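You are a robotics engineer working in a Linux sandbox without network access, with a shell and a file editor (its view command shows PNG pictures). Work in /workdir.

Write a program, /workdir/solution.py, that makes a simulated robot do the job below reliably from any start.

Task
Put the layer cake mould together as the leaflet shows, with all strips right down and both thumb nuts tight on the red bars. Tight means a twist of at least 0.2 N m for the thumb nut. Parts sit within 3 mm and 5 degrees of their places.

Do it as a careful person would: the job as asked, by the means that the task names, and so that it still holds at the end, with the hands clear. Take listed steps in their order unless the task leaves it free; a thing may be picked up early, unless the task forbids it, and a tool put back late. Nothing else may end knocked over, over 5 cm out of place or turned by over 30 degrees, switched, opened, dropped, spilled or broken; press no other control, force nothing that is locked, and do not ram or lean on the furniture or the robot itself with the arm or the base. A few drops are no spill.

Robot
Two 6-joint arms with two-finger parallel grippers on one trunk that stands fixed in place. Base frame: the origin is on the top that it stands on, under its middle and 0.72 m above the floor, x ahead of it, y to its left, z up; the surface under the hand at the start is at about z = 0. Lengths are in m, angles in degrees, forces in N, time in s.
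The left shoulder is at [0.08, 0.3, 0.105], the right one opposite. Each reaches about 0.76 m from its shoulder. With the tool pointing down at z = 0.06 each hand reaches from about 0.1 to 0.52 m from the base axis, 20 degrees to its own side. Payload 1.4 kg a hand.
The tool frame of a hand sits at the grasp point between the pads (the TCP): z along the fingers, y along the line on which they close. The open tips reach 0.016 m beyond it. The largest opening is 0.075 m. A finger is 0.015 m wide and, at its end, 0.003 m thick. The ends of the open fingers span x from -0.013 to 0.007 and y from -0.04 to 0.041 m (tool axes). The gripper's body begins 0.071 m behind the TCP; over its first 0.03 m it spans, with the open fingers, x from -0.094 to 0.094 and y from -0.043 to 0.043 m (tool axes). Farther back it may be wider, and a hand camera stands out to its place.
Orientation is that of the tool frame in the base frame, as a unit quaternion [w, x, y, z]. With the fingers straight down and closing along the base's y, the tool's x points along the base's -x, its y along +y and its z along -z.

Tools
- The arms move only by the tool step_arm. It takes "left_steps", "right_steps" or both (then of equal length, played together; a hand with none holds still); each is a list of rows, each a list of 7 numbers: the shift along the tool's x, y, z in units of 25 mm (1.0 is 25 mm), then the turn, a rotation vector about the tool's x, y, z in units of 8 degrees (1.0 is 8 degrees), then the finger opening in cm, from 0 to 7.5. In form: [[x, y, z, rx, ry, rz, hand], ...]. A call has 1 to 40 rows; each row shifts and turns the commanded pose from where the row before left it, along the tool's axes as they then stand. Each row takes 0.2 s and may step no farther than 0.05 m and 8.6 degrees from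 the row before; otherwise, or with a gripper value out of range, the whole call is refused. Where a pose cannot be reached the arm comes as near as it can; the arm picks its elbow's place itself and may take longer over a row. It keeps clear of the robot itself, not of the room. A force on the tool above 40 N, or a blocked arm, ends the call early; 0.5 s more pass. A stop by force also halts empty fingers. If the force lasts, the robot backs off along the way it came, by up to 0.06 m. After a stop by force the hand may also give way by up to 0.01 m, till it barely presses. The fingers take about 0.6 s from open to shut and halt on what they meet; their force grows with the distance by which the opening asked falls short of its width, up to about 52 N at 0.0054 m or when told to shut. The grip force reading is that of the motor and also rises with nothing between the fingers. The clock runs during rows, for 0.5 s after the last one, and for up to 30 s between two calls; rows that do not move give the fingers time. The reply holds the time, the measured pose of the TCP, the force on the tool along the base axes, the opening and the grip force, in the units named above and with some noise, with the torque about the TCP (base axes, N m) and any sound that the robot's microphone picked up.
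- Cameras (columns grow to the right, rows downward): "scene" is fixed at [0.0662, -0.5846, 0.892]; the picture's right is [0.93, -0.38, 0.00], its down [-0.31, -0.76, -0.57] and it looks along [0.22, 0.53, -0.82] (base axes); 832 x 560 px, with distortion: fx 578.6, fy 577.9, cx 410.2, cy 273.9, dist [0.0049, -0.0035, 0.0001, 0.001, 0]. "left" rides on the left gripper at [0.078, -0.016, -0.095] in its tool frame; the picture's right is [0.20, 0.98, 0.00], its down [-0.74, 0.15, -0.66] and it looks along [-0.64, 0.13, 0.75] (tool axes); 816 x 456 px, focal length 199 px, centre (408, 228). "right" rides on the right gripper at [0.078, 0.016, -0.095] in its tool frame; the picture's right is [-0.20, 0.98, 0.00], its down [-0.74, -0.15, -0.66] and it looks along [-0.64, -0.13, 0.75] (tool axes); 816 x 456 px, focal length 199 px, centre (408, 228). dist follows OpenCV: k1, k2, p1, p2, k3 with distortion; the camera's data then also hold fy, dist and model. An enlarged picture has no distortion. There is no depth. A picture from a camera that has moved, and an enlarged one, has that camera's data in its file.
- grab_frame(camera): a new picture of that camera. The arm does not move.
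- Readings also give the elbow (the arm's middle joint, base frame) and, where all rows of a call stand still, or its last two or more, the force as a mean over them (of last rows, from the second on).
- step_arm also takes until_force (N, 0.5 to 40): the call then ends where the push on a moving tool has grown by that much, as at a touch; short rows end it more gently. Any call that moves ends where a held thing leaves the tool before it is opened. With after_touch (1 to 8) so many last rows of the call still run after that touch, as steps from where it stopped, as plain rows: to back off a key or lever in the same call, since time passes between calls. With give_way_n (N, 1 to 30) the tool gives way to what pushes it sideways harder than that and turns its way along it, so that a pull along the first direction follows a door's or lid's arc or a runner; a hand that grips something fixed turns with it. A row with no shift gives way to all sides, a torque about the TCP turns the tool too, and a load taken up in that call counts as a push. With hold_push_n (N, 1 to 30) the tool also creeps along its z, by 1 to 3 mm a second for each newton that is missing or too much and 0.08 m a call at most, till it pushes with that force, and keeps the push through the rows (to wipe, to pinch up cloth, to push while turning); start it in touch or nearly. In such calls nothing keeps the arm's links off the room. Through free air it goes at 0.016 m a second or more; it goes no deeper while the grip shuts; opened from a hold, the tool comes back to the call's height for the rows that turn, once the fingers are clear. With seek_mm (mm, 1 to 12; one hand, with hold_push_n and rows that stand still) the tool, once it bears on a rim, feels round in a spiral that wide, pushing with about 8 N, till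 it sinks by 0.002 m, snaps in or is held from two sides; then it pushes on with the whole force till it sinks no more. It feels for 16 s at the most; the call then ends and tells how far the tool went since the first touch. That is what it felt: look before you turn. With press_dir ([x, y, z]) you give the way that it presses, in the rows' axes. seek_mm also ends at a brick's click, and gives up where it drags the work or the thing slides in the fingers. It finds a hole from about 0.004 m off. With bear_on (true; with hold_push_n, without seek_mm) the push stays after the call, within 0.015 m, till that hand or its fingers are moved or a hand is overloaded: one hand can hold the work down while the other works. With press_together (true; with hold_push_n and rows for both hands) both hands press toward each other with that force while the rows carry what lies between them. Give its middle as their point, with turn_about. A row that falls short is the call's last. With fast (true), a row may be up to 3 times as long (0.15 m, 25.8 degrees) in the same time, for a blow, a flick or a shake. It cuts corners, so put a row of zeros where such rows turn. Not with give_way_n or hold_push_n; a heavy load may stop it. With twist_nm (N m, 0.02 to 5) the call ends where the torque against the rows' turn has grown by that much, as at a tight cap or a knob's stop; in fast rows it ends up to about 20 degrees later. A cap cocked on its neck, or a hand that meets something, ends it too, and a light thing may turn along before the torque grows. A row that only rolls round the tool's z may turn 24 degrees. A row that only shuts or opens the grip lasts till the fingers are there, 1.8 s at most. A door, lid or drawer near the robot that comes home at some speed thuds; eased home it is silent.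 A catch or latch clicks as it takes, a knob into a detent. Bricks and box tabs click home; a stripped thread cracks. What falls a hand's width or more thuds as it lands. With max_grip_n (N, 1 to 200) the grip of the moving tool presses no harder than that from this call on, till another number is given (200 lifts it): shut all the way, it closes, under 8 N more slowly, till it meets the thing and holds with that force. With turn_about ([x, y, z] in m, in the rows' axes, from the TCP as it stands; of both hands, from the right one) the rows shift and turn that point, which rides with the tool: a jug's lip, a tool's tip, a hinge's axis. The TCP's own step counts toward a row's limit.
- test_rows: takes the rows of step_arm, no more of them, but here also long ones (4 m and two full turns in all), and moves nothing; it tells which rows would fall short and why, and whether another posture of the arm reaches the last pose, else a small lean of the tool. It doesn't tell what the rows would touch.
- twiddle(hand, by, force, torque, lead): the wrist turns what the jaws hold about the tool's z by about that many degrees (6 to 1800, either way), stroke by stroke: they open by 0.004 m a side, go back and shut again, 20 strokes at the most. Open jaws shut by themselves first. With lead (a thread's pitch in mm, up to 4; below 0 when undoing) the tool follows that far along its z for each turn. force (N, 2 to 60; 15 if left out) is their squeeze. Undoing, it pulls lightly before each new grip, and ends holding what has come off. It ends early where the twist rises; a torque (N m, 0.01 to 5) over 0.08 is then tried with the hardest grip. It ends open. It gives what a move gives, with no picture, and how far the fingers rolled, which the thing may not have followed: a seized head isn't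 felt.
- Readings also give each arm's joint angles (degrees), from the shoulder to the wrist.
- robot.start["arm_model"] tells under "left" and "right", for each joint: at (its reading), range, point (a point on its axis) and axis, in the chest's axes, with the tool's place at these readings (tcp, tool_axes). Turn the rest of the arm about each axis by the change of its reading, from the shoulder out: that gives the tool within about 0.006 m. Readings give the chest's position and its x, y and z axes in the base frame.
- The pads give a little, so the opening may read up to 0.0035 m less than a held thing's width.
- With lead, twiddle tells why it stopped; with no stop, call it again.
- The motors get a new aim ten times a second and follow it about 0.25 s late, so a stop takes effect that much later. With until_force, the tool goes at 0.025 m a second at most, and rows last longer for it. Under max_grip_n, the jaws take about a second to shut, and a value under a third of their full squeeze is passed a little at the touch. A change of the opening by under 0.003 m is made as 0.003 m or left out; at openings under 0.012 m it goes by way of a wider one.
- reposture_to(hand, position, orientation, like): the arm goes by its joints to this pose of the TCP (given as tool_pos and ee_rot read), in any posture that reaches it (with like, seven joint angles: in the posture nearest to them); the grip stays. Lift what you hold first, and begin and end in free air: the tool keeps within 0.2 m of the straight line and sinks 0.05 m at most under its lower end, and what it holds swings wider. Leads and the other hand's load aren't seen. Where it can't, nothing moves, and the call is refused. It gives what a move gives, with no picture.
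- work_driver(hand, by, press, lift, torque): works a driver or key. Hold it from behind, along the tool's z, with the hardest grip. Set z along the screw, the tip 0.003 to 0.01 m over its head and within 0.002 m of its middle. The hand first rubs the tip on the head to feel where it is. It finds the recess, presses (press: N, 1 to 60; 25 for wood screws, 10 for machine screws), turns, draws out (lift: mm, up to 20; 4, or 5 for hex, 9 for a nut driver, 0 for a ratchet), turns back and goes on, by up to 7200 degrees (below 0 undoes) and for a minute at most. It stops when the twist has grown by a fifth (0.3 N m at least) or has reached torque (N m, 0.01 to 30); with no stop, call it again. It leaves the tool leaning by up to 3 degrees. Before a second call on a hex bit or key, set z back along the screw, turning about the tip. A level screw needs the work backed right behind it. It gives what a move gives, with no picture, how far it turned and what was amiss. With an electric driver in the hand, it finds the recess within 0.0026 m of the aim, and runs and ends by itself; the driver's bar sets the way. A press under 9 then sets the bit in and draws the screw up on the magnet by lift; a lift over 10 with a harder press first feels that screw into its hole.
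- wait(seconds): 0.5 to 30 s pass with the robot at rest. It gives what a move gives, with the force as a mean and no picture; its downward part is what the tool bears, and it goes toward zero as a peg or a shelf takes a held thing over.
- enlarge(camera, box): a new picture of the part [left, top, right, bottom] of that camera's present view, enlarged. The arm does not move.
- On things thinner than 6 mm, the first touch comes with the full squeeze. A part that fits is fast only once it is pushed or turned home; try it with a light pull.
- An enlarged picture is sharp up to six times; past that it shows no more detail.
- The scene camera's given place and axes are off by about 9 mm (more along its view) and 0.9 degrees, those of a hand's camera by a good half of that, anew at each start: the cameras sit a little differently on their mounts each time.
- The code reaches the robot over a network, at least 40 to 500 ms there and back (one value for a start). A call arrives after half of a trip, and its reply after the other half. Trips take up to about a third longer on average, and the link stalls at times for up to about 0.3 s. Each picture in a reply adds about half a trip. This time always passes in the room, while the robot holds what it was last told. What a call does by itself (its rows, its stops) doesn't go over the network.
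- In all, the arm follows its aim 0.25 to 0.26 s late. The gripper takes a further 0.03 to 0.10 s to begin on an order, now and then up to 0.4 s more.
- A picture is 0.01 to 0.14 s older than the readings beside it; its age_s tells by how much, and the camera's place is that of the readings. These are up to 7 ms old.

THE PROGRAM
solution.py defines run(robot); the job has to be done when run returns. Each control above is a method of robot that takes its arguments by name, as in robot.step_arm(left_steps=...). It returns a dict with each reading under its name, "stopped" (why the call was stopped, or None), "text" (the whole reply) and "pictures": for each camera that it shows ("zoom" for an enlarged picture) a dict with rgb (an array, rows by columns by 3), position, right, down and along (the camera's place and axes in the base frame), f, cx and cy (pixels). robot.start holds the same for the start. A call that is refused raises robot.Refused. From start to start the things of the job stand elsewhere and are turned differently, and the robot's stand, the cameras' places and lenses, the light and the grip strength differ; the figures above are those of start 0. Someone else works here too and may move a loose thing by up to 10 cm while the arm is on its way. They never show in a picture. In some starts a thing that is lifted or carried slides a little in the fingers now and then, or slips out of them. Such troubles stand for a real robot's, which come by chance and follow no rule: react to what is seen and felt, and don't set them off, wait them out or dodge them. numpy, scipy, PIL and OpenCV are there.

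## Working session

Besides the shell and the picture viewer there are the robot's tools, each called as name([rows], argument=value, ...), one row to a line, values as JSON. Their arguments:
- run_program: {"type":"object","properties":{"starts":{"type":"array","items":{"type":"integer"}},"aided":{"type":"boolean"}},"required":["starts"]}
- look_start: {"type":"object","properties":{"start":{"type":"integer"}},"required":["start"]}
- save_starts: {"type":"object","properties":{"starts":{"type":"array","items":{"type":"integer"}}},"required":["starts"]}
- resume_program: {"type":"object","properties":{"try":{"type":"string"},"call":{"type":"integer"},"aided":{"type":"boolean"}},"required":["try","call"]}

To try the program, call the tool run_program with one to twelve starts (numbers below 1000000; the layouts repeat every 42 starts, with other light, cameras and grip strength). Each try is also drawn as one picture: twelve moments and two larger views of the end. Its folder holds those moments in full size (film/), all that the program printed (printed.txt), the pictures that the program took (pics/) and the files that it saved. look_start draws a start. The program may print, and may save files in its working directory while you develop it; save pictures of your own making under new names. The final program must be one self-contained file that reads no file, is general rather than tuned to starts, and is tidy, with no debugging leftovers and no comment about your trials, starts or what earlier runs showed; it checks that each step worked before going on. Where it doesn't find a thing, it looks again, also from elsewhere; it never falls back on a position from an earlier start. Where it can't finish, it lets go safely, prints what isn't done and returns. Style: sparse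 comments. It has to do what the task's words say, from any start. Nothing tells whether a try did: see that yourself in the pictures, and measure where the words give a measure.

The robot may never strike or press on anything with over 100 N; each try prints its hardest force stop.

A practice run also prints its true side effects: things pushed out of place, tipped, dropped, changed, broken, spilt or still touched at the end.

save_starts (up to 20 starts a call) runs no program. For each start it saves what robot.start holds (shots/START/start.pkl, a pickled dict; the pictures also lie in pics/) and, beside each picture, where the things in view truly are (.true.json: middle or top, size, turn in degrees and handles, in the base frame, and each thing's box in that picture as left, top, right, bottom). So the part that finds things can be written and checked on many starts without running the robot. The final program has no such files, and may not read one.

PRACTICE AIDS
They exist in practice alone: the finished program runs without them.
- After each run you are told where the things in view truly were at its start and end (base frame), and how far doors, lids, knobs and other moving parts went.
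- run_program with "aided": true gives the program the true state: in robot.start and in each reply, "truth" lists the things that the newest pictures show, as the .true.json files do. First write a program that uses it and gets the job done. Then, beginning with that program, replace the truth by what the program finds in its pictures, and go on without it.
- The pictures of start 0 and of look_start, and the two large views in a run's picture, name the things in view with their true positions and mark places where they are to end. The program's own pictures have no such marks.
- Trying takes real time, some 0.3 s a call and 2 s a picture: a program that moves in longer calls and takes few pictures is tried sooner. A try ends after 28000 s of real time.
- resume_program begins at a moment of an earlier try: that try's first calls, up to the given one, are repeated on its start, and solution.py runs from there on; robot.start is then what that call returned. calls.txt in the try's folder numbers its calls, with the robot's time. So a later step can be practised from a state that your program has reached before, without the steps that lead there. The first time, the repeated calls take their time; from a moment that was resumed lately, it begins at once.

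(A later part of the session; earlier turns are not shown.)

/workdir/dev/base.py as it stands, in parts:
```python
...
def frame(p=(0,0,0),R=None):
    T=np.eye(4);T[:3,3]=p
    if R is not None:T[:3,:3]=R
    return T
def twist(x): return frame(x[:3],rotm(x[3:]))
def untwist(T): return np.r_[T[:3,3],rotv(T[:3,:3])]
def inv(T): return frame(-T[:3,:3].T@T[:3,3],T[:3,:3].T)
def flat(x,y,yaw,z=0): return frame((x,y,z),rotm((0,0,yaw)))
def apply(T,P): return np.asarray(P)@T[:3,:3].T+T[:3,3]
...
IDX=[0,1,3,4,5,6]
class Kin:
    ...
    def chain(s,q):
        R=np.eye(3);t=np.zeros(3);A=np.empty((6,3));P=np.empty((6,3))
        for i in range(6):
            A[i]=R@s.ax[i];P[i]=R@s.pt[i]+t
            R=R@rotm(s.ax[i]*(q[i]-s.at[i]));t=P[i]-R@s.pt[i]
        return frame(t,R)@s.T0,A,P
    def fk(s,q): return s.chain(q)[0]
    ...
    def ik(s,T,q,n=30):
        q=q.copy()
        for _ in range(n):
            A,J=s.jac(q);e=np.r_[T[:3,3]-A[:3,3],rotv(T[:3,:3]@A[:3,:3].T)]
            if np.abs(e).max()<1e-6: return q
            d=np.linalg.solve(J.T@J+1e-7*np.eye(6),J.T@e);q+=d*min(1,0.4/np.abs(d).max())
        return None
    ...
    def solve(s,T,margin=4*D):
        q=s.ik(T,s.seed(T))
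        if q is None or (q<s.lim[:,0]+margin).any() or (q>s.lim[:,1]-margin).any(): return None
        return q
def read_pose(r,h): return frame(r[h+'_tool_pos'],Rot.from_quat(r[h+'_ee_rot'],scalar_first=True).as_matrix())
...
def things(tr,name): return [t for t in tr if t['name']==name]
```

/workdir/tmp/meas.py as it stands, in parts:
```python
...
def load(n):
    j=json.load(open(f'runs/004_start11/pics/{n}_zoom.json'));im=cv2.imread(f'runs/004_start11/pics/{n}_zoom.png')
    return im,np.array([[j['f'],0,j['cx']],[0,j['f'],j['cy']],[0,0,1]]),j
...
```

View /workdir/tmp/a.png

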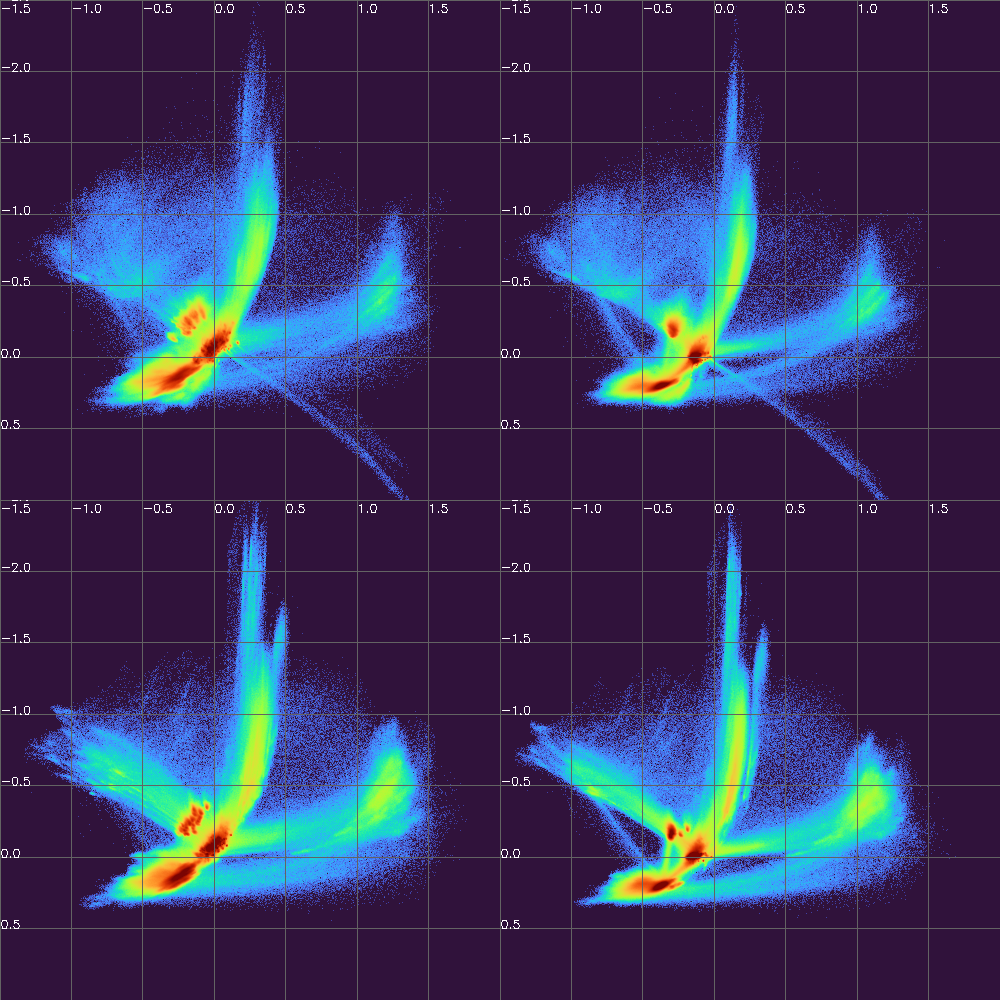

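```bash
cd /workdir; cat > tmp/f.py <<'E'
import sys; sys.path.insert(0,'/workdir/dev')
from base import *
log,st=pickle.load(open('runs/006_start8/log.pkl','rb'))
P=[l for l in log if l[0]=='pic' and l[2]=='fingers']
print([(l[1],l[7],round(l[4]['f']),l[4]['cx'],l[4]['cy']) for l in P])
ims=[]
for k in (0,2,4,6,8,10):
    im=P[k][4]['rgb'][170:400,190:630,::-1];im=np.uint8(255*(im/255)**.55);im=cv2.resize(im,None,fx=1.85,fy=1.85,interpolation=cv2.INTER_CUBIC);ims.append(im)
cv2.imwrite('tmp/a.png',np.hstack([np.vstack(ims[:3]),np.vstack(ims[3:])]))
for side in('left','right'):
    p=st['pictures'][side];C=frame(p['position'],np.array([p['right'],p['down'],p['along']]).T);M=inv(read_pose(st,side))@C;print(np.round(M,4).tolist())
    k=Kin(st,side);Ms=[inv(k.fk(l[5]))@frame(l[4]['position'],np.array([l[4]['right'],l[4]['down'],l[4]['along']]).T) for l in log if l[0]=='pic' and l[1]==side]
    print(np.round(np.mean(Ms,0),5).tolist(),np.std(Ms,0).max())
E
python3 tmp/f.py
```

```text
[('left', 0.075, 199, 408.0, 228.0), ('left', 0.075, 795, 408.0, 312.0), ('left', 0.04, 199, 408.0, 228.0), ('left', 0.0099, 199, 408.0, 228.0), ('left', 0.0, 199, 408.0, 228.0), ('left', 0.0, 795, 408.0, 312.0), ('right', 0.075, 199, 408.0, 228.0), ('right', 0.075, 795, 408.0, 312.0), ('right', 0.04, 199, 408.0, 228.0), ('right', 0.0099, 199, 408.0, 228.0), ('right', 0.0, 199, 408.0, 228.0), ('right', 0.0, 795, 408.0, 312.0)]
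[[0.2025, -0.7387, -0.6429, 0.0774], [0.9792, 0.1534, 0.1323, -0.0154], [0.0008, -0.6563, 0.7545, -0.095], [0.0, 0.0, 0.0, 1.0]]
[[0.20284, -0.73866, -0.64285, 0.0777], [0.97919, 0.15322, 0.13292, -0.01584], [0.00032, -0.65643, 0.7544, -0.09508], [0.0, 0.0, 0.0, 1.0]] 0.0007294998560650888
[[-0.204, -0.7381, -0.6432, 0.0787], [0.979, -0.1522, -0.1357, 0.0161], [0.0023, -0.6573, 0.7536, -0.0962], [0.0, 0.0, 0.0, 1.0]]
[[-0.20319, -0.73866, -0.64273, 0.07808], [0.97913, -0.15321, -0.13345, 0.01615], [0.00011, -0.65642, 0.75438, -0.09621], [0.0, 0.0, 0.0, 1.0]] 0.0016272133690207623
```

View /workdir/tmp/a.png

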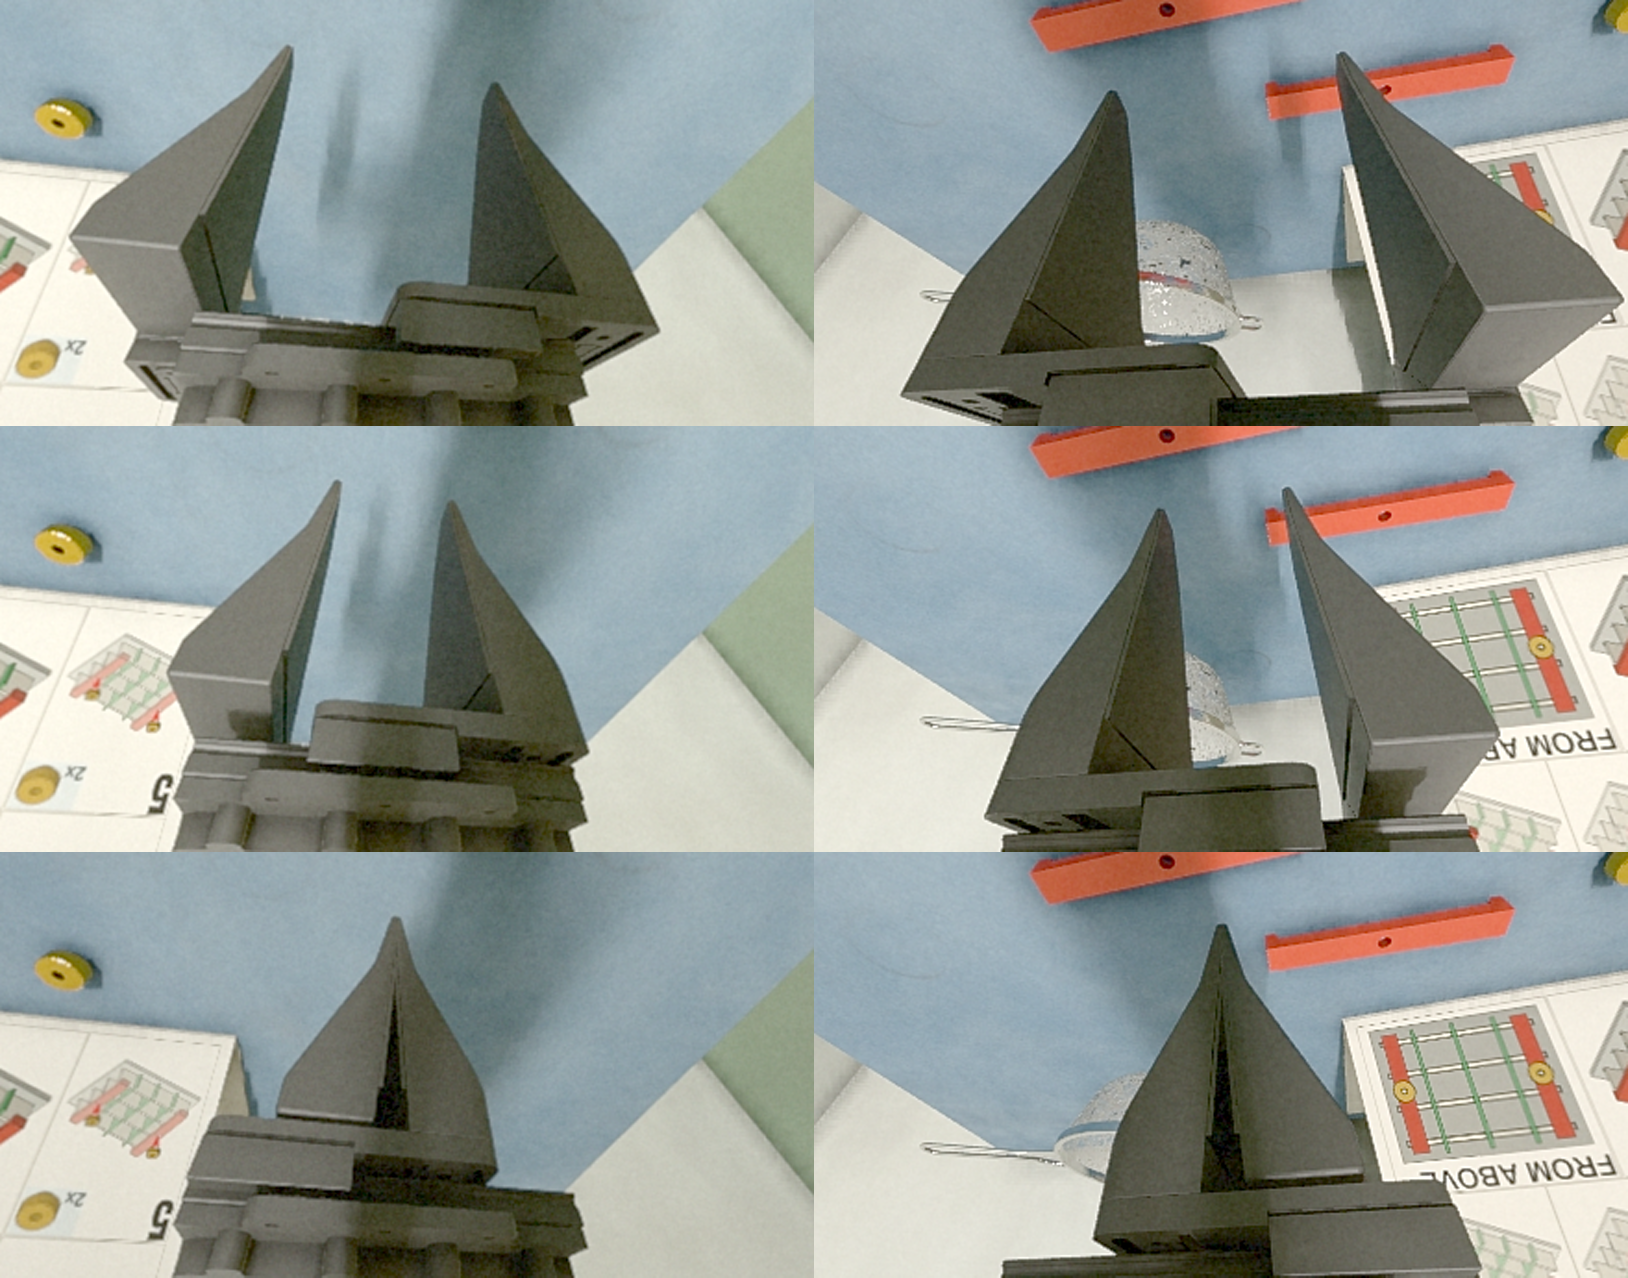

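```bash
cd /workdir; cat > tmp/k.py <<'E'
import sys; sys.path.insert(0,'/workdir/dev')
from base import *
for run in ('006_start8','006_start2'):
  log,st=pickle.load(open(f'runs/{run}/log.pkl','rb'))
  for side in('left','right'):
    k=Kin(st,side);E=[]
    for l in log:
        if l[0]=='step' and l[1]==side:
            r=l[6];q=np.radians(r[side+'_joint angles'])[IDX];x=untwist(inv(k.fk(q))@read_pose(r,side));E.append(np.r_[x[:3]*1e3,x[3:]/D])
    print(run,side,np.mean(E,0),np.std(E,0))
# zero-pose model from every start
for side in('left','right'):
  Z=[]
  for i in range(44):
    st=pickle.load(open(f'shots/{i}/start.pkl','rb'));k=Kin(st,side);T,A,P=k.chain(np.radians([0,0,90,90,90,0]));Z.append(np.r_[P.ravel()*1e3,T[:3,3]*1e3,A.ravel()*1e3,T[:3,:3].ravel()*1e3])
  print(np.mean(Z,0).reshape(-1,3).round(2).tolist(),np.std(Z,0).max())
E
python3 tmp/k.py
```

```text
006_start8 left [ 0.11  0.02 -0.01  0.    0.02 -0.  ] [0.24 0.2  0.21 0.06 0.07 0.07]
006_start8 right [ 0.05 -0.05 -0.2  -0.    0.   -0.  ] [0.2  0.18 0.21 0.06 0.06 0.06]
006_start2 left [-0.08 -0.    0.16 -0.02  0.01  0.01] [0.23 0.2  0.21 0.06 0.07 0.06]
006_start2 right [-0.04 -0.03  0.11  0.   -0.01  0.02] [0.24 0.22 0.26 0.07 0.06 0.06]
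[[59.98, 299.99, 64.09], [79.99, 299.96, 104.99], [79.98, 299.96, 369.03], [324.98, 299.95, 429.02], [364.47, 299.98, 355.02], [324.97, 299.98, 319.71], [280.96, 299.99, 188.72], [0.0, 0.0, -1000.0], [0.0, 1000.0, 0.0], [0.0, 1000.0, -0.0], [0.0, 1000.0, -0.0], [1000.0, -0.0, -0.0], [0.01, -0.0, 1000.0], [-1000.0, 0.02, -0.01], [0.02, 1000.0, 0.0], [0.01, 0.0, -1000.0]] 0.12171294741451898
[[59.98, -300.01, 64.09], [79.99, -299.98, 104.99], [79.96, -299.99, 369.02], [324.97, -299.99, 429.03], [364.47, -300.02, 355.03], [324.98, -300.01, 319.73], [280.97, -300.01, 188.72], [0.0, 0.0, 1000.0], [-0.01, 1000.0, 0.0], [-0.01, 1000.0, -0.0], [-0.01, 1000.0, 0.0], [-1000.0, -0.01, -0.02], [0.01, -0.01, -1000.0], [-1000.0, -0.01, 0.0], [-0.01, 1000.0, -0.0], [-0.0, -0.0, -1000.0]] 0.1203815713917779
```

```bash
cd /workdir/dev; cat > vis.py <<'E'
from base import *
MM=1e-3
TABLE,PALE,WOOD,BRASS,GREEN,RED,DARK,OTHER=range(8)
class Node:
    def __init__(s,T,parent=None,shape=None): s.T,s.parent,s.shape=T,parent,shape
    def world(s): return s.T if s.parent is None else s.parent.world()@s.T
    def line(s): return [s]+(s.parent.line() if s.parent else [])
class Shape:
    def __init__(s,colour,step=3):
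        s.colour,s.step=colour,step;s.P=np.zeros((0,3));s.U=np.zeros((0,3));s.G=np.zeros(0,int);s.names=[];s.boxes=np.zeros((0,2,3));s.rods=[]
    def add(s,P,U,name):
        if name not in s.names:s.names.append(name)
        s.P=np.vstack([s.P,P*MM]);s.U=np.vstack([s.U,U]);s.G=np.r_[s.G,[s.names.index(name)]*len(P)]
    def edge(s,a,b,name='',step=None):
        a,b=np.array(a,float),np.array(b,float);L=np.linalg.norm(b-a);n=max(1,int(round(L/(step or s.step))))
        s.add(a+(b-a)*((np.arange(n)+1)/(n+1))[:,None],np.tile((b-a)/L,(n,1)),name)
    def loop(s,x0,x1,y0,y1,z,name='',end=None):
        for y in(y0,y1):s.edge((x0,y,z),(x1,y,z),name+'L')
        for x in(x0,x1):s.edge((x,y0,z),(x,y1,z),name+'E',end)
    def ring(s,x,y,z,r,n,name=''):
        a=np.arange(n)*2*np.pi/n;s.add(np.c_[x+r*np.cos(a),y+r*np.sin(a),np.full(n,z)],np.c_[-np.sin(a),np.cos(a),0*a],name)
    def box(s,x0,x1,y0,y1,z0,z1): s.boxes=np.concatenate([s.boxes,np.array([[[x0,y0,z0],[x1,y1,z1]]])*MM])
    def samples(s,eye):
        P,U,G=[s.P],[s.U],[s.G]
        for x,y,r,z0,z1 in s.rods:
            d=eye[:2]/MM-(x,y);L=np.hypot(*d)
            if L<2*r: continue
            z=np.arange(z0,z1,2.)
            for a in np.arctan2(d[1],d[0])+np.array([1,-1])*np.arccos(r/L):
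                P.append(np.c_[0*z+x+r*np.cos(a),0*z+y+r*np.sin(a),z]*MM);U.append(np.tile((0,0,1.),(len(z),1)));G.append(np.full(len(z),-1))
        return np.vstack(P),np.vstack(U),np.concatenate(G)
GROOVES=(-67.5,-22.5,22.5,67.5);NOTCHES=(-56,0,56);STUDS=(-88,88);DECK=13;STUD_TOP=77
def plate_shape():
    s=Shape(PALE);s.loop(-115,115,-90,90,DECK,'top');s.box(-115,115,-90,90,3,DECK)
    for g in GROOVES: s.loop(-104.5,104.5,g-4.3,g+4.3,DECK,'gr',1.5)
    for x in STUDS: s.rods.append((x,0,4,16,74));s.box(x-2.7,x+2.7,-2.7,2.7,DECK,STUD_TOP)
    return s
def holder_shape(L,W):
    s=Shape(WOOD);s.loop(-L/2,L/2,-W/2,W/2,21,'top');s.box(-L/2,L/2,-W/2,W/2,0,21)
    for x in(-L/2,L/2):
        for y in(-W/2,W/2): s.edge((x,y,2),(x,y,21),'corner')
    return s
def long_shape():
    s=Shape(PALE);cuts=[-102]+[n+d for n in NOTCHES for d in(-3,3)]+[102]
    s.box(-102,102,-2.5,2.5,0,24)
    for a,b in zip(cuts[::2],cuts[1::2]):
        s.box(a,b,-2.5,2.5,24,42);s.box(a+2,b-2,-2.5,2.5,42,44)
        for y in(-2.5,2.5):
            s.edge((a+2,y,44),(b-2,y,44),'top')
            for x in(a,b): s.edge((x,y,0 if abs(x)>100 else 24),(x,y,42),'end' if abs(x)>100 else 'notch',2)
        for x in(a,b): s.edge((x,-2.5,42),(x,2.5,42),'lip',1.5)
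    for y in(-2.5,2.5): s.edge((-102,y,0),(102,y,0),'bot')
    return s
def cross_shape():
    s=Shape(GREEN);cuts=[-83]+[n+d for n in GROOVES for d in(-3,3)]+[83]
    s.box(-83,83,-2.5,2.5,20,40);s.loop(-83,83,-2.5,2.5,40,'top',1.)
    for a,b in zip(cuts[::2],cuts[1::2]):
        s.box(a,b,-2.5,2.5,0,20)
        for y in(-2.5,2.5):
            s.edge((a+2,y,0),(b-2,y,0),'bot')
            for x in(a,b): s.edge((x,y,2),(x,y,40 if abs(x)>80 else 20),'end' if abs(x)>80 else 'notch',2)
    return s
def bar_shape():
    s=Shape(RED);s.loop(-80,80,-11,11,16,'top',1.5);s.box(-80,80,-11,11,6,16);s.ring(0,0,16,4.6,20,'hole')
    for k in(-1,1):
        s.box(*sorted((k*70.5,k*80)),-11,11,0,6);s.edge((-70,k*11,6),(70,k*11,6),'bot');s.edge((k*80,-11,0),(k*80,11,0),'foot',2)
        for y in(-11,11): s.edge((k*80,y,0),(k*80,y,16),'corner',2)
    return s
def nut_shape():
    s=Shape(BRASS);s.ring(0,0,15.5,14.5,48,'top');s.ring(0,0,16,4.1,24,'hole');s.ring(0,0,5,14.5,48,'bot');s.rods.append((0,0,14.7,6,15))
    s.box(-10,10,-10,10,5,15.4);s.box(-13.4,13.4,-5,5,5,15.4);s.box(-5,5,-13.4,13.4,5,15.4)
    return s
PLATE,LONG,CROSS,BAR,NUT=plate_shape(),long_shape(),cross_shape(),bar_shape(),nut_shape()
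LONG_RACK,CROSS_RACK=holder_shape(226,154),holder_shape(188,114)
def cam_pose(p):
    return frame(p['position'],Rot.from_matrix(np.array([p['right'],p['down'],p['along']]).T).as_matrix())
def chroma(rgb):
    L=np.log(cv2.GaussianBlur(rgb.astype(np.float32),(0,0),.7)+6)
    return L[...,0]-L[...,1],L[...,2]-L[...,1],L.mean(2)
def table_tone(rgb):
    u,v,l=chroma(rgb);m=(v-u>.1)&(l>np.log(45))&(v>-.05)
    if m.mean()<.02: return np.array([-.25,.13,np.log(110)])
    for _ in range(3):
        t=np.array([np.median(a[m]) for a in(u,v,l)]);m=(v-u>t[1]-t[0]-.1)&(l>np.log(45))&(v>-.05)
    return t
class View:
    def __init__(s,p,cam,tone=None):
        s.cam=cam;s.f,s.c=float(p['f']),np.array([p['cx'],p['cy']],float)-.5;rgb=np.ascontiguousarray(p['rgb'])
        if 'dist' in p:
            K=np.array([[s.f,0,s.c[0]],[0,p.get('fy',s.f),s.c[1]],[0,0,1]]);N=K.copy();N[1,1]=s.f
            rgb=cv2.undistort(rgb,K,np.array(p['dist'],float),None,N)
        s.rgb=rgb;s.img=rgb.astype(np.float32);s.h,s.w=rgb.shape[:2]
        s.tone=table_tone(rgb) if tone is None else tone
        u,v,l=chroma(rgb);u=u-s.tone[0]-.27;v=v-s.tone[1]+.14;l=l-s.tone[2]
        L=np.full(u.shape,OTHER,np.uint8)
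        L[(np.abs(u)<.2)&(v>-.35)&(v<.15)]=PALE
        L[(v-u>.17)&(v>-.08)]=TABLE
        L[(l<-.62)&(v-u<.2)&(np.abs(u)<.25)&(v>-.4)]=DARK;L[l<-1.5]=DARK
        L[(u>.05)&(v<-.4)]=WOOD;L[(u>0)&(v<-1.3)]=BRASS
        L[(u<-.22)&(v<-.25)]=GREEN;L[(u>.55)&(v>-1.2*u)]=RED
        s.label=L;s.hidden=np.zeros(u.shape,np.uint8)
    def pix(s,Q): return Q[...,:2]/np.maximum(Q[...,2:],1e-3)*s.f+s.c
    def project(s,P,node=None):
        T=inv(s.cam.world())
        return s.pix(apply(T if node is None else T@node.world(),P))
    def at(s,arr,uv,outside):
        i=np.rint(uv).astype(int);ok=(i[...,0]>=0)&(i[...,0]<s.w)&(i[...,1]>=0)&(i[...,1]<s.h)
        return np.where(ok,arr[np.clip(i[...,1],0,s.h-1),np.clip(i[...,0],0,s.w-1)],outside)
def blocked(eye,P,solids):
    out=np.zeros(len(P),bool)
    for b in solids:
        if not len(b.shape.boxes):continue
        A=inv(b.world());e=apply(A,eye);d=apply(A,P)-e;d=np.where(np.abs(d)<1e-9,1e-9,d)[:,None]
        t0=(b.shape.boxes[:,0]+.05*MM-e)/d;t1=(b.shape.boxes[:,1]-.05*MM-e)/d
        lo,hi=np.minimum(t0,t1).max(2),np.maximum(t0,t1).min(2)
        out|=((lo<hi)&(lo<1)&(hi>0)).any(1)
    return out
class Track:
    def __init__(s,view,body,solids):
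        s.view,s.body=view,body;C=view.cam.world();B=body.world()
        P,U,G=body.shape.samples(apply(inv(B),C[:3,3]));Q=apply(inv(C)@B,P);uv=view.pix(Q)
        ok=(Q[:,2]>.02)&(view.at(view.hidden,uv,1)==0)&(uv>3).all(1)&(uv<(view.w-4,view.h-4)).all(1)
        ok&=np.linalg.norm(np.cross(Q/np.linalg.norm(Q,axis=1)[:,None],U@(inv(C)@B)[:3,:3].T),axis=1)>.12
        ok[ok]=~blocked(C[:3,3],apply(B,P[ok]),solids)
        s.P,s.U,s.G=P[ok],U[ok],G[ok]
    def place(s):
        T=inv(s.view.cam.world())@s.body.world();s.Q=apply(T,s.P);s.uv=s.view.pix(s.Q)
        d=s.view.pix(s.Q+s.U@T[:3,:3].T*1e-4)-s.uv;d/=np.linalg.norm(d,axis=1)[:,None]+1e-12;s.n=np.c_[-d[:,1],d[:,0]]
    def search(s,reach):
        s.place();v=s.view;t=np.arange(-np.ceil(reach)-2,np.ceil(reach)+2.1,.5);d=np.c_[s.n[:,1],-s.n[:,0]]
        line=s.uv[:,None]+t[:,None]*s.n[:,None]
        prof=sum(cv2.remap(v.img,(line+k*d[:,None]).astype(np.float32),None,cv2.INTER_LINEAR,borderMode=cv2.BORDER_REPLICATE) for k in(-1.2,0,1.2))/3
        g=np.linalg.norm(prof[:,3:]-prof[:,:-3],axis=2);t=(t[3:]+t[:-3])/2
        bright=np.linalg.norm(prof[:,3:]+prof[:,:-3],axis=2)/2
        a,b,c=g[:,:-2],g[:,1:-1],g[:,2:]
        w=np.where((b>a)&(b>=c),np.clip((b-5)/(.3*bright[:,1:-1]+15),0,1),0)
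        s.t=t[1:-1]+.25*np.clip((a-c)/np.minimum(a-2*b+c,-1e-6),-1,1)
        pts=s.uv[:,None]+s.t[...,None]*s.n[:,None];own=np.zeros(w.shape,bool)
        for k in(-2,2):
            L=v.at(v.label,pts+k*s.n[:,None],OTHER);own|=np.isin(L,KIN[s.body.shape.colour])
        s.w=w*np.where(own,1,.15)*(v.at(v.hidden,pts,1)==0);s.uv0,s.n0=s.uv,s.n
    def pull(s,sigma):
        s.place();r=s.t-((s.uv-s.uv0)*s.n0).sum(1)[:,None];k=s.w*np.exp(-.5*(r/sigma)**2);z=k.sum(1)
        return (k*r).sum(1)/(z+1e-9),z/(z+.12)
KIN={PALE:(PALE,),WOOD:(WOOD,BRASS),BRASS:(WOOD,BRASS),GREEN:(GREEN,),RED:(RED,),DARK:(DARK,)}
def fit(views,bodies,free,solids=None,start=4.,end=.7):
    """free: {node: six sigmas (mm, degrees)}"""
    nodes=list(free);T0=[n.T.copy() for n in nodes];solids=solids or bodies
    W0=np.concatenate([1/(np.array(free[n],float)*np.repeat([MM,D],3))**2 for n in nodes])
    sigmas=np.geomspace(start,end,max(2,int(np.log(start/end)/.4)+2))
    for level,sigma in enumerate(sigmas):
        if level in(0,len(sigmas)-2): tracks=[t for t in(Track(v,b,solids) for v in views for b in bodies) if len(t.P)]
        for t in tracks:t.search(2.5*sigma)
        for _ in range(5):
            H=np.diag(W0);g=-W0*np.concatenate([untwist(inv(a)@n.T) for a,n in zip(T0,nodes)])
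            for t in tracks:
                r,w=t.pull(sigma);v=t.view;Q=t.Q;A=inv(v.cam.world())
                a=np.c_[t.n0,-(t.n0*Q[:,:2]).sum(1)/Q[:,2]]*v.f/Q[:,2:];J=np.zeros((len(Q),len(g)));bl,cl=t.body.line(),v.cam.line()
                for i,n in enumerate(nodes):
                    sign=(n in bl)-(n in cl)
                    if sign:
                        F=A@n.world();b=a@F[:3,:3];J[:,6*i:6*i+6]=sign*np.c_[b,np.cross(apply(inv(F),Q),b)]
                w=w/(3*sigma**2);H=H+J.T@(J*w[:,None]);g=g+J.T@(w*r)
            x=np.linalg.solve(H,g)
            for i,n in enumerate(nodes):n.T=n.T@twist(x[6*i:6*i+6]*1.3)
    out={b:[0,0] for b in bodies}
    for t in tracks: out[t.body][0]+=t.pull(end)[1].sum();out[t.body][1]+=len(t.P)
    return out,np.linalg.inv(H),tracks
def draw(view,tracks,scale=1,sigma=.7):
    im=cv2.resize(view.rgb[:,:,::-1],None,fx=scale,fy=scale,interpolation=cv2.INTER_CUBIC)
    for t in tracks:
        if t.view is not view: continue
        r,w=t.pull(sigma)
        for p,k in zip(t.uv,w): cv2.circle(im,tuple(np.rint(((p+.5)*scale-.5)*4).astype(int)),3,(0,255,255) if k>.4 else (255,0,255),-1,cv2.LINE_AA,2)
    return im
E
cat > ../tmp/t1.py <<'E'
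import sys,time; sys.path.insert(0,'/workdir/dev')
from vis import *
run=sys.argv[1]
log,st=pickle.load(open(f'runs/{run}/log.pkl','rb'));tr=st['truth']
def node(name,shape): t=things(tr,name)[0];return Node(flat(*t['centre'][:2],t['yaw']*D),None,shape)
res=[];ims=[]
for side in('left','right'):
    k=Kin(st,side);M=inv(k.T0)@cam_pose(st['pictures'][side]);E=np.eye(4)
    for l in log:
        if l[0]!='pic' or l[1]!=side or l[2]!='plate':continue
        t0=time.time();T=cam_pose(l[4])@inv(M);q=k.ik(T,l[5]);plate=node('mould base plate',PLATE)
        hand=Node(T);v=View(l[4],Node(M,hand));v.hidden[330:]=1;v.hidden|=cv2.dilate(np.uint8(v.label==DARK)*(np.arange(456)>185)[:,None].astype(np.uint8),np.ones((5,5)))
        best=None;rng=np.random.default_rng(0)
        for j in range(12):
            hand.T=T@(E if j==0 else twist(np.r_[rng.normal(0,4e-3,3),rng.normal(0,2.5*D,3)]))
            o,C,tk=fit([v],[plate],{hand:[15]*3+[5]*3},start=7)
            if best is None or o[plate][0]>best[0][0]: best=(o[plate],hand.T,C,tk)
            if o[plate][0]>.66*o[plate][1] and j>0 and o[plate][0]>best[0][0]*.97:break
        hand.T=best[1];E=inv(T)@hand.T;x=untwist(E)
        print(side,q/D,np.round(best[0]),x[:3]*1e3,x[3:]/D,np.sqrt(np.diag(best[2]))[[0,3]]*[1e3,57],j,'%.1f'%(time.time()-t0))
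        res.append((side,q,l[6],hand.T@M,best[2],best[0]));ims.append(draw(v,best[3]))
pickle.dump(res,open(f'tmp/{run}_fit.pkl','wb'))
cv2.imwrite('tmp/a.png',np.vstack([np.hstack(ims[i:i+22:21][:2]) for i in (0,10,30)]))
E
cd ..; python3 tmp/t1.py 006_start2 | awk 'NR%2'
```

```text
left [41.2  12.31 89.92 79.08 91.17 22.74] [731. 874.] [ 0.69 10.68 -0.54] [-1.28  0.67  7.07] [0.25 0.14] 1 0.3
left [49.2   7.89 89.31 79.34 93.02 36.01] [787. 917.] [ 1.74 11.88  0.94] [-1.44  0.26  7.21] [0.41 0.16] 1 0.3
left [39.16 20.45 80.04 75.14 88.21 65.54] [649. 762.] [ 3.78 12.53  0.88] [-1.35 -0.55  7.15] [0.52 0.15] 1 0.3
left [39.19 20.45 78.45 76.27 89.11 66.44] [644. 756.] [ 2.92 13.32  0.72] [-1.24 -0.72  7.04] [0.65 0.15] 1 0.3
left [ 54.02   9.32  93.8   78.07  97.95 -36.72] [572. 704.] [-1.04 13.27 -0.21] [-0.16  1.3   7.18] [0.3  0.21] 1 0.3
left [45.73  9.51 90.2  79.27 92.41 91.52] [705. 835.] [ 2.58 11.61  1.42] [-1.41 -1.11  6.89] [0.32 0.14] 1 0.3
left [44.84 10.16 89.81 79.31 91.73 92.13] [704. 830.] [ 4.13 12.22  1.12] [-1.42 -1.29  7.14] [0.31 0.14] 1 0.2
left [ 63.39   6.81  96.47  71.72  95.53 -38.59] [698. 854.] [-0.1  14.53  1.74] [0.24 1.52 7.34] [0.26 0.12] 1 0.3
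left [ 70.41  16.25  82.95  78.98 104.35 -56.64] [763. 901.] [ 0.96 15.97  2.86] [0.97 1.5  7.33] [0.52 0.15] 1 0.3
left [38.29  4.48 99.68 65.49 88.67 46.69] [603. 717.] [ 3.7  11.84  0.67] [-1.48 -0.14  7.21] [0.79 0.15] 1 0.3
left [39.55  3.5  98.37 65.44 88.86 47.93] [614. 730.] [ 3.89 12.12  1.53] [-1.56 -0.11  7.25] [0.85 0.16] 1 0.2
left [ 33.49   3.12 102.22  73.06  72.16 109.81] [721. 838.] [ 3.75 12.6   2.47] [-0.63 -1.65  6.65] [0.34 0.16] 1 0.3
left [ 45.79  14.7   86.76  72.11  81.63 -14.22] [648. 796.] [ 1.16 14.81  1.34] [-0.66  1.28  6.68] [0.24 0.12] 1 0.3
left [ 45.4   14.11  86.46  71.17  81.08 -14.54] [644. 799.] [ 1.09 14.32  1.63] [-0.66  1.29  6.77] [0.25 0.12] 1 0.3
right [ 67.64  16.24  81.81  72.43  85.27 -85.57] [710. 877.] [18.66  9.6   0.02] [-3.77  1.08  0.  ] [0.3  0.15] 2 0.4
right [53.63 15.4  81.01 76.23 89.91 71.53] [653. 754.] [ -9.28 -11.23   1.88] [ 4.18  0.63 -0.46] [0.3  0.17] 1 0.3
right [ 71.46  22.26  75.66  79.74 101.98 -62.12] [665. 794.] [19.47  0.48  2.02] [-2.89  2.5  -1.19] [0.41 0.17] 2 0.4
right [ 70.11  21.25  76.53  80.01 101.86 -62.5 ] [663. 794.] [16.95  1.39  1.86] [-3.07  2.5  -1.54] [0.41 0.17] 2 0.3
right [ 79.13  27.73  67.23  78.71 104.27 -88.34] [754. 911.] [14.69 10.87  4.68] [-3.93  1.11 -1.77] [0.66 0.13] 2 0.3
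right [ 47.55  13.84  88.89  70.83  70.65 101.24] [740. 841.] [-12.41  -0.78  -1.04] [ 3.76 -1.64  0.92] [0.4  0.17] 1 0.3
right [ 47.87  13.46  89.74  71.3   69.89 100.61] [734. 835.] [-13.    -0.47  -0.87] [ 3.85 -1.7   1.08] [0.39 0.16] 1 0.2
right [ 54.42  25.54  71.64  74.97  87.65 104.27] [677. 773.] [-13.33  -3.41   3.03] [ 3.86 -1.87 -0.26] [0.28 0.14] 1 0.3
right [ 42.58  19.3   82.83  74.92  78.88 105.89] [718. 812.] [-9.02 -0.17  0.39] [ 3.62 -2.03  0.1 ] [0.36 0.14] 1 0.3
right [ 63.44  26.89  67.73  79.92  96.   -28.8 ] [577. 704.] [16.25 -9.23 -0.79] [-1.13  3.88 -0.81] [0.33 0.17] 8 0.8
right [ 61.95  26.08  65.81  81.04  97.36 -28.61] [621. 742.] [14.53 -7.08  0.04] [-1.2   3.87 -1.28] [0.36 0.17] 8 0.9
right [ 51.61  17.14  89.38  69.42  69.54 104.5 ] [668. 758.] [-13.87   0.13  -1.24] [ 3.62 -1.97  1.01] [0.29 0.14] 1 0.2
right [60.49 21.86 74.71 77.02 91.41 50.57] [659. 764.] [ -3.06 -15.21   0.93] [ 3.89  1.94 -0.89] [0.4  0.16] 4 0.4
right [59.79 20.98 74.29 76.19 92.   50.05] [704. 810.] [ -2.31 -14.99   1.32] [ 3.83  2.06 -0.86] [0.37 0.15] 4 0.5
```

View /workdir/tmp/a.png

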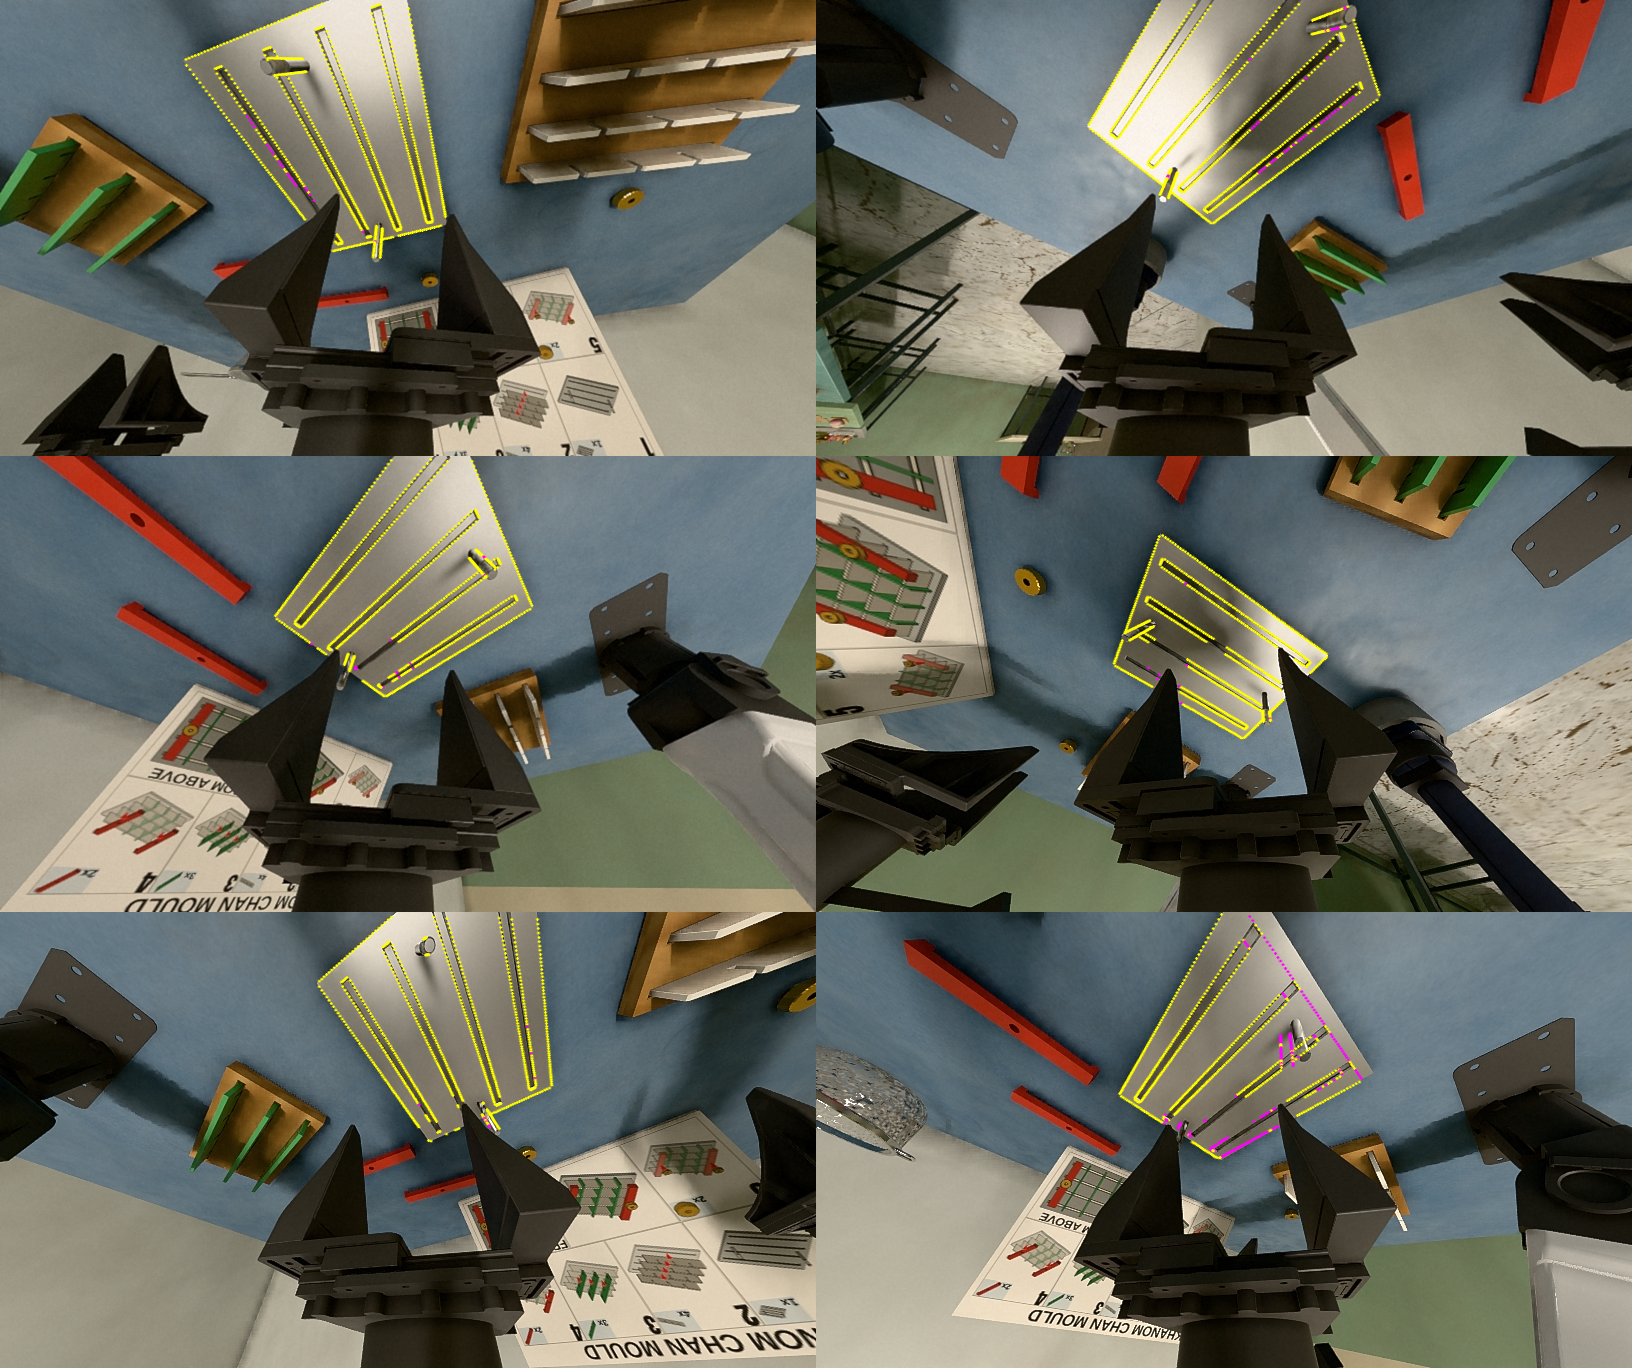

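```bash
cd /workdir; python3 tmp/t1.py 006_start8 >/dev/null; cat > tmp/t2.py <<'E'
import sys,time; sys.path.insert(0,'/workdir/dev')
from vis import *
from scipy.optimize import least_squares
for run in ('006_start2','006_start8'):
  log,st=pickle.load(open(f'runs/{run}/log.pkl','rb'));res=pickle.load(open(f'tmp/{run}_fit.pkl','rb'))
  for side in('left','right'):
    k=Kin(st,side);M=inv(k.T0)@cam_pose(st['pictures'][side]);R=[r for r in res if r[0]==side and r[5][0]/r[5][1]>.76]
    def grav(q):
        T,A,P=k.chain(q);m=[0,1.5,1.,.5,.4,1.0];c=[P[0],(P[1]+P[2])/2,(P[2]+P[3])/2,(P[3]+P[4])/2,P[5],(P[5]+T[:3,3])/2+T[:3,0]*-.02]
        return np.array([sum(np.cross(c[j]-P[i],[0,0,-9.8*m[j]])@A[i] for j in range(i,6)) for i in range(6)])
    G=[grav(r[1]) for r in R]
    for name,use in (('off',[1,0,0,0,0]),('+grav',[1,1,0,0,0]),('+lash',[1,0,1,0,0]),('+gain',[1,0,0,1,0]),('+base',[1,0,0,0,1]),('grav+lash',[1,1,1,0,0]),('all',[1,1,1,1,1])):
        def f(x,raw=False):
            o=[]
            for r,g in zip(R,G):
                q=r[1]+D*(x[:6]+use[1]*x[6:12]*g/3+use[2]*x[12:18]*np.clip((r[2]-r[1])/FRIC,-1,1)+use[3]*x[18:24]*(r[1]-R[0][1]))
                B=twist(np.array([x[30]*MM,x[31]*MM,use[4]*x[33]*MM,use[4]*x[34]*D,use[4]*x[35]*D,x[32]*D*.1]))
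                T=B@k.fk(q)@twist(x[24:30]*np.repeat([MM,D],3));e=untwist(inv(T)@r[3]@inv(M));o.append(e/np.repeat([MM,D],3))
            o=np.array(o)
            if raw:return o
            return np.r_[(o/[.5,.5,.5,.15,.15,.15]).ravel(),x/np.r_[[4]*6,[2]*6,[1]*6,[2]*6,4,4,4,.5,.5,.5,3,3,10,3,1,1]]
        x=least_squares(f,np.zeros(36),loss='soft_l1').x;o=f(x,True)
        print(run,side,len(R),name,'rms',np.sqrt((o**2).mean(0)))
        if name in('off','all'):print(x.reshape(6,6)[[0,4,5] if name=='off' else slice(None)])
E
python3 tmp/t2.py
```

```text
006_start2 left 28 off rms [0.73 0.57 0.96 0.17 0.09 0.13]
[[-0.35  0.25  0.94  0.07  0.98 -7.37]
 [ 3.51  7.46 -4.31  0.06 -0.23  0.01]
 [-0.48 -7.92 -0.3   0.    0.    0.  ]]
006_start2 left 28 +grav rms [0.75 0.53 0.93 0.16 0.1  0.13]
006_start2 left 28 +lash rms [0.7  0.37 0.85 0.16 0.08 0.09]
006_start2 left 28 +gain rms [0.67 0.51 0.93 0.16 0.1  0.13]
006_start2 left 28 +base rms [0.66 0.49 0.3  0.12 0.1  0.12]
006_start2 left 28 grav+lash rms [0.71 0.35 0.83 0.15 0.08 0.09]
006_start2 left 28 all rms [0.49 0.32 0.19 0.12 0.09 0.06]
[[-0.6   1.71 -0.46  0.04  0.04 -7.1 ]
 [ 0.   -0.36  0.55  0.39 -0.05 -0.07]
 [-0.15 -0.04 -0.01 -0.02 -0.04 -0.06]
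 [-0.5   0.58 -0.43 -0.13 -0.26  0.05]
 [ 3.01  8.22 -3.27 -0.04 -0.26  0.01]
 [ 0.47 -2.91 -5.35 -2.39  0.45 -0.85]]
006_start2 right 27 off rms [1.07 0.64 0.44 0.1  0.1  0.16]
[[-1.84  0.82 -0.25  3.55  0.85 -0.33]
 [ 1.98  0.38 -2.38  0.09 -0.07 -0.01]
 [ 3.48 -3.46 20.34  0.    0.    0.  ]]
006_start2 right 27 +grav rms [1.02 0.58 0.43 0.1  0.09 0.16]
006_start2 right 27 +lash rms [0.4  0.49 0.34 0.1  0.08 0.07]
006_start2 right 27 +gain rms [0.98 0.64 0.42 0.09 0.09 0.16]
006_start2 right 27 +base rms [0.97 0.55 0.36 0.1  0.1  0.16]
006_start2 right 27 grav+lash rms [0.37 0.37 0.34 0.1  0.08 0.07]
006_start2 right 27 all rms [0.29 0.29 0.21 0.09 0.07 0.05]
[[-2.72  0.82 -1.01  3.96  0.57  0.21]
 [-0.   -0.09  0.63  1.34  0.28  0.02]
 [-0.21 -0.04 -0.02 -0.03 -0.05 -0.03]
 [ 0.43  0.53 -0.29 -0.01 -0.54 -0.06]
 [ 1.9  -0.14 -2.49  0.08 -0.09  0.01]
 [ 3.61 -1.56 33.67 -2.57  0.56 -0.74]]
006_start8 left 18 off rms [0.83 0.47 1.15 0.29 0.12 0.15]
[[ -2.22   1.65   0.07   4.53   0.55  -0.79]
 [  4.8    2.54  -3.26   0.17  -0.07  -0.01]
 [  4.36   7.94 -22.45   0.     0.     0.  ]]
006_start8 left 18 +grav rms [0.84 0.48 0.89 0.21 0.08 0.16]
006_start8 left 18 +lash rms [0.5  0.37 1.07 0.28 0.12 0.09]
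006_start8 left 18 +gain rms [0.86 0.47 0.98 0.21 0.09 0.17]
006_start8 left 18 +base rms [0.8  0.54 0.57 0.26 0.11 0.14]
006_start8 left 18 grav+lash rms [0.55 0.35 0.72 0.2  0.09 0.09]
006_start8 left 18 all rms [0.52 0.39 0.26 0.12 0.08 0.08]
[[ -3.77  -0.05   2.86   3.89  -0.42  -0.42]
 [  0.     0.34  -0.32   3.13   0.47   0.05]
 [ -0.16  -0.08  -0.01  -0.02  -0.06  -0.02]
 [  0.57   0.55   0.3    0.23  -0.69  -0.05]
 [  4.66   2.65  -1.79   0.03  -0.14  -0.02]
 [  6.39   5.42 -41.31   0.17  -0.52  -1.55]]
006_start8 right 28 off rms [0.75 0.61 0.79 0.17 0.13 0.12]
[[  1.28  -0.4    1.18  -3.25   0.09   0.34]
 [ -2.12  -2.58   7.51   0.15  -0.04   0.03]
 [ -2.89   5.74 -18.83   0.     0.     0.  ]]
006_start8 right 28 +grav rms [0.75 0.6  0.78 0.16 0.12 0.12]
006_start8 right 28 +lash rms [0.63 0.59 0.82 0.16 0.12 0.09]
006_start8 right 28 +gain rms [0.78 0.58 0.8  0.16 0.12 0.11]
006_start8 right 28 +base rms [0.71 0.46 0.27 0.13 0.11 0.11]
006_start8 right 28 grav+lash rms [0.63 0.59 0.78 0.16 0.11 0.09]
006_start8 right 28 all rms [0.5  0.39 0.18 0.1  0.09 0.07]
[[  0.67  -0.19   1.49  -3.2   -0.57   0.4 ]
 [ -0.     0.1   -0.32   0.62   0.13  -0.  ]
 [ -0.17  -0.03  -0.02  -0.03  -0.04  -0.02]
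 [ -0.01   0.12  -0.18  -0.21  -0.29  -0.04]
 [ -1.54  -3.01   8.55   0.25  -0.03   0.04]
 [ -2.24   3.03 -13.21  -1.03  -0.16  -0.89]]
```

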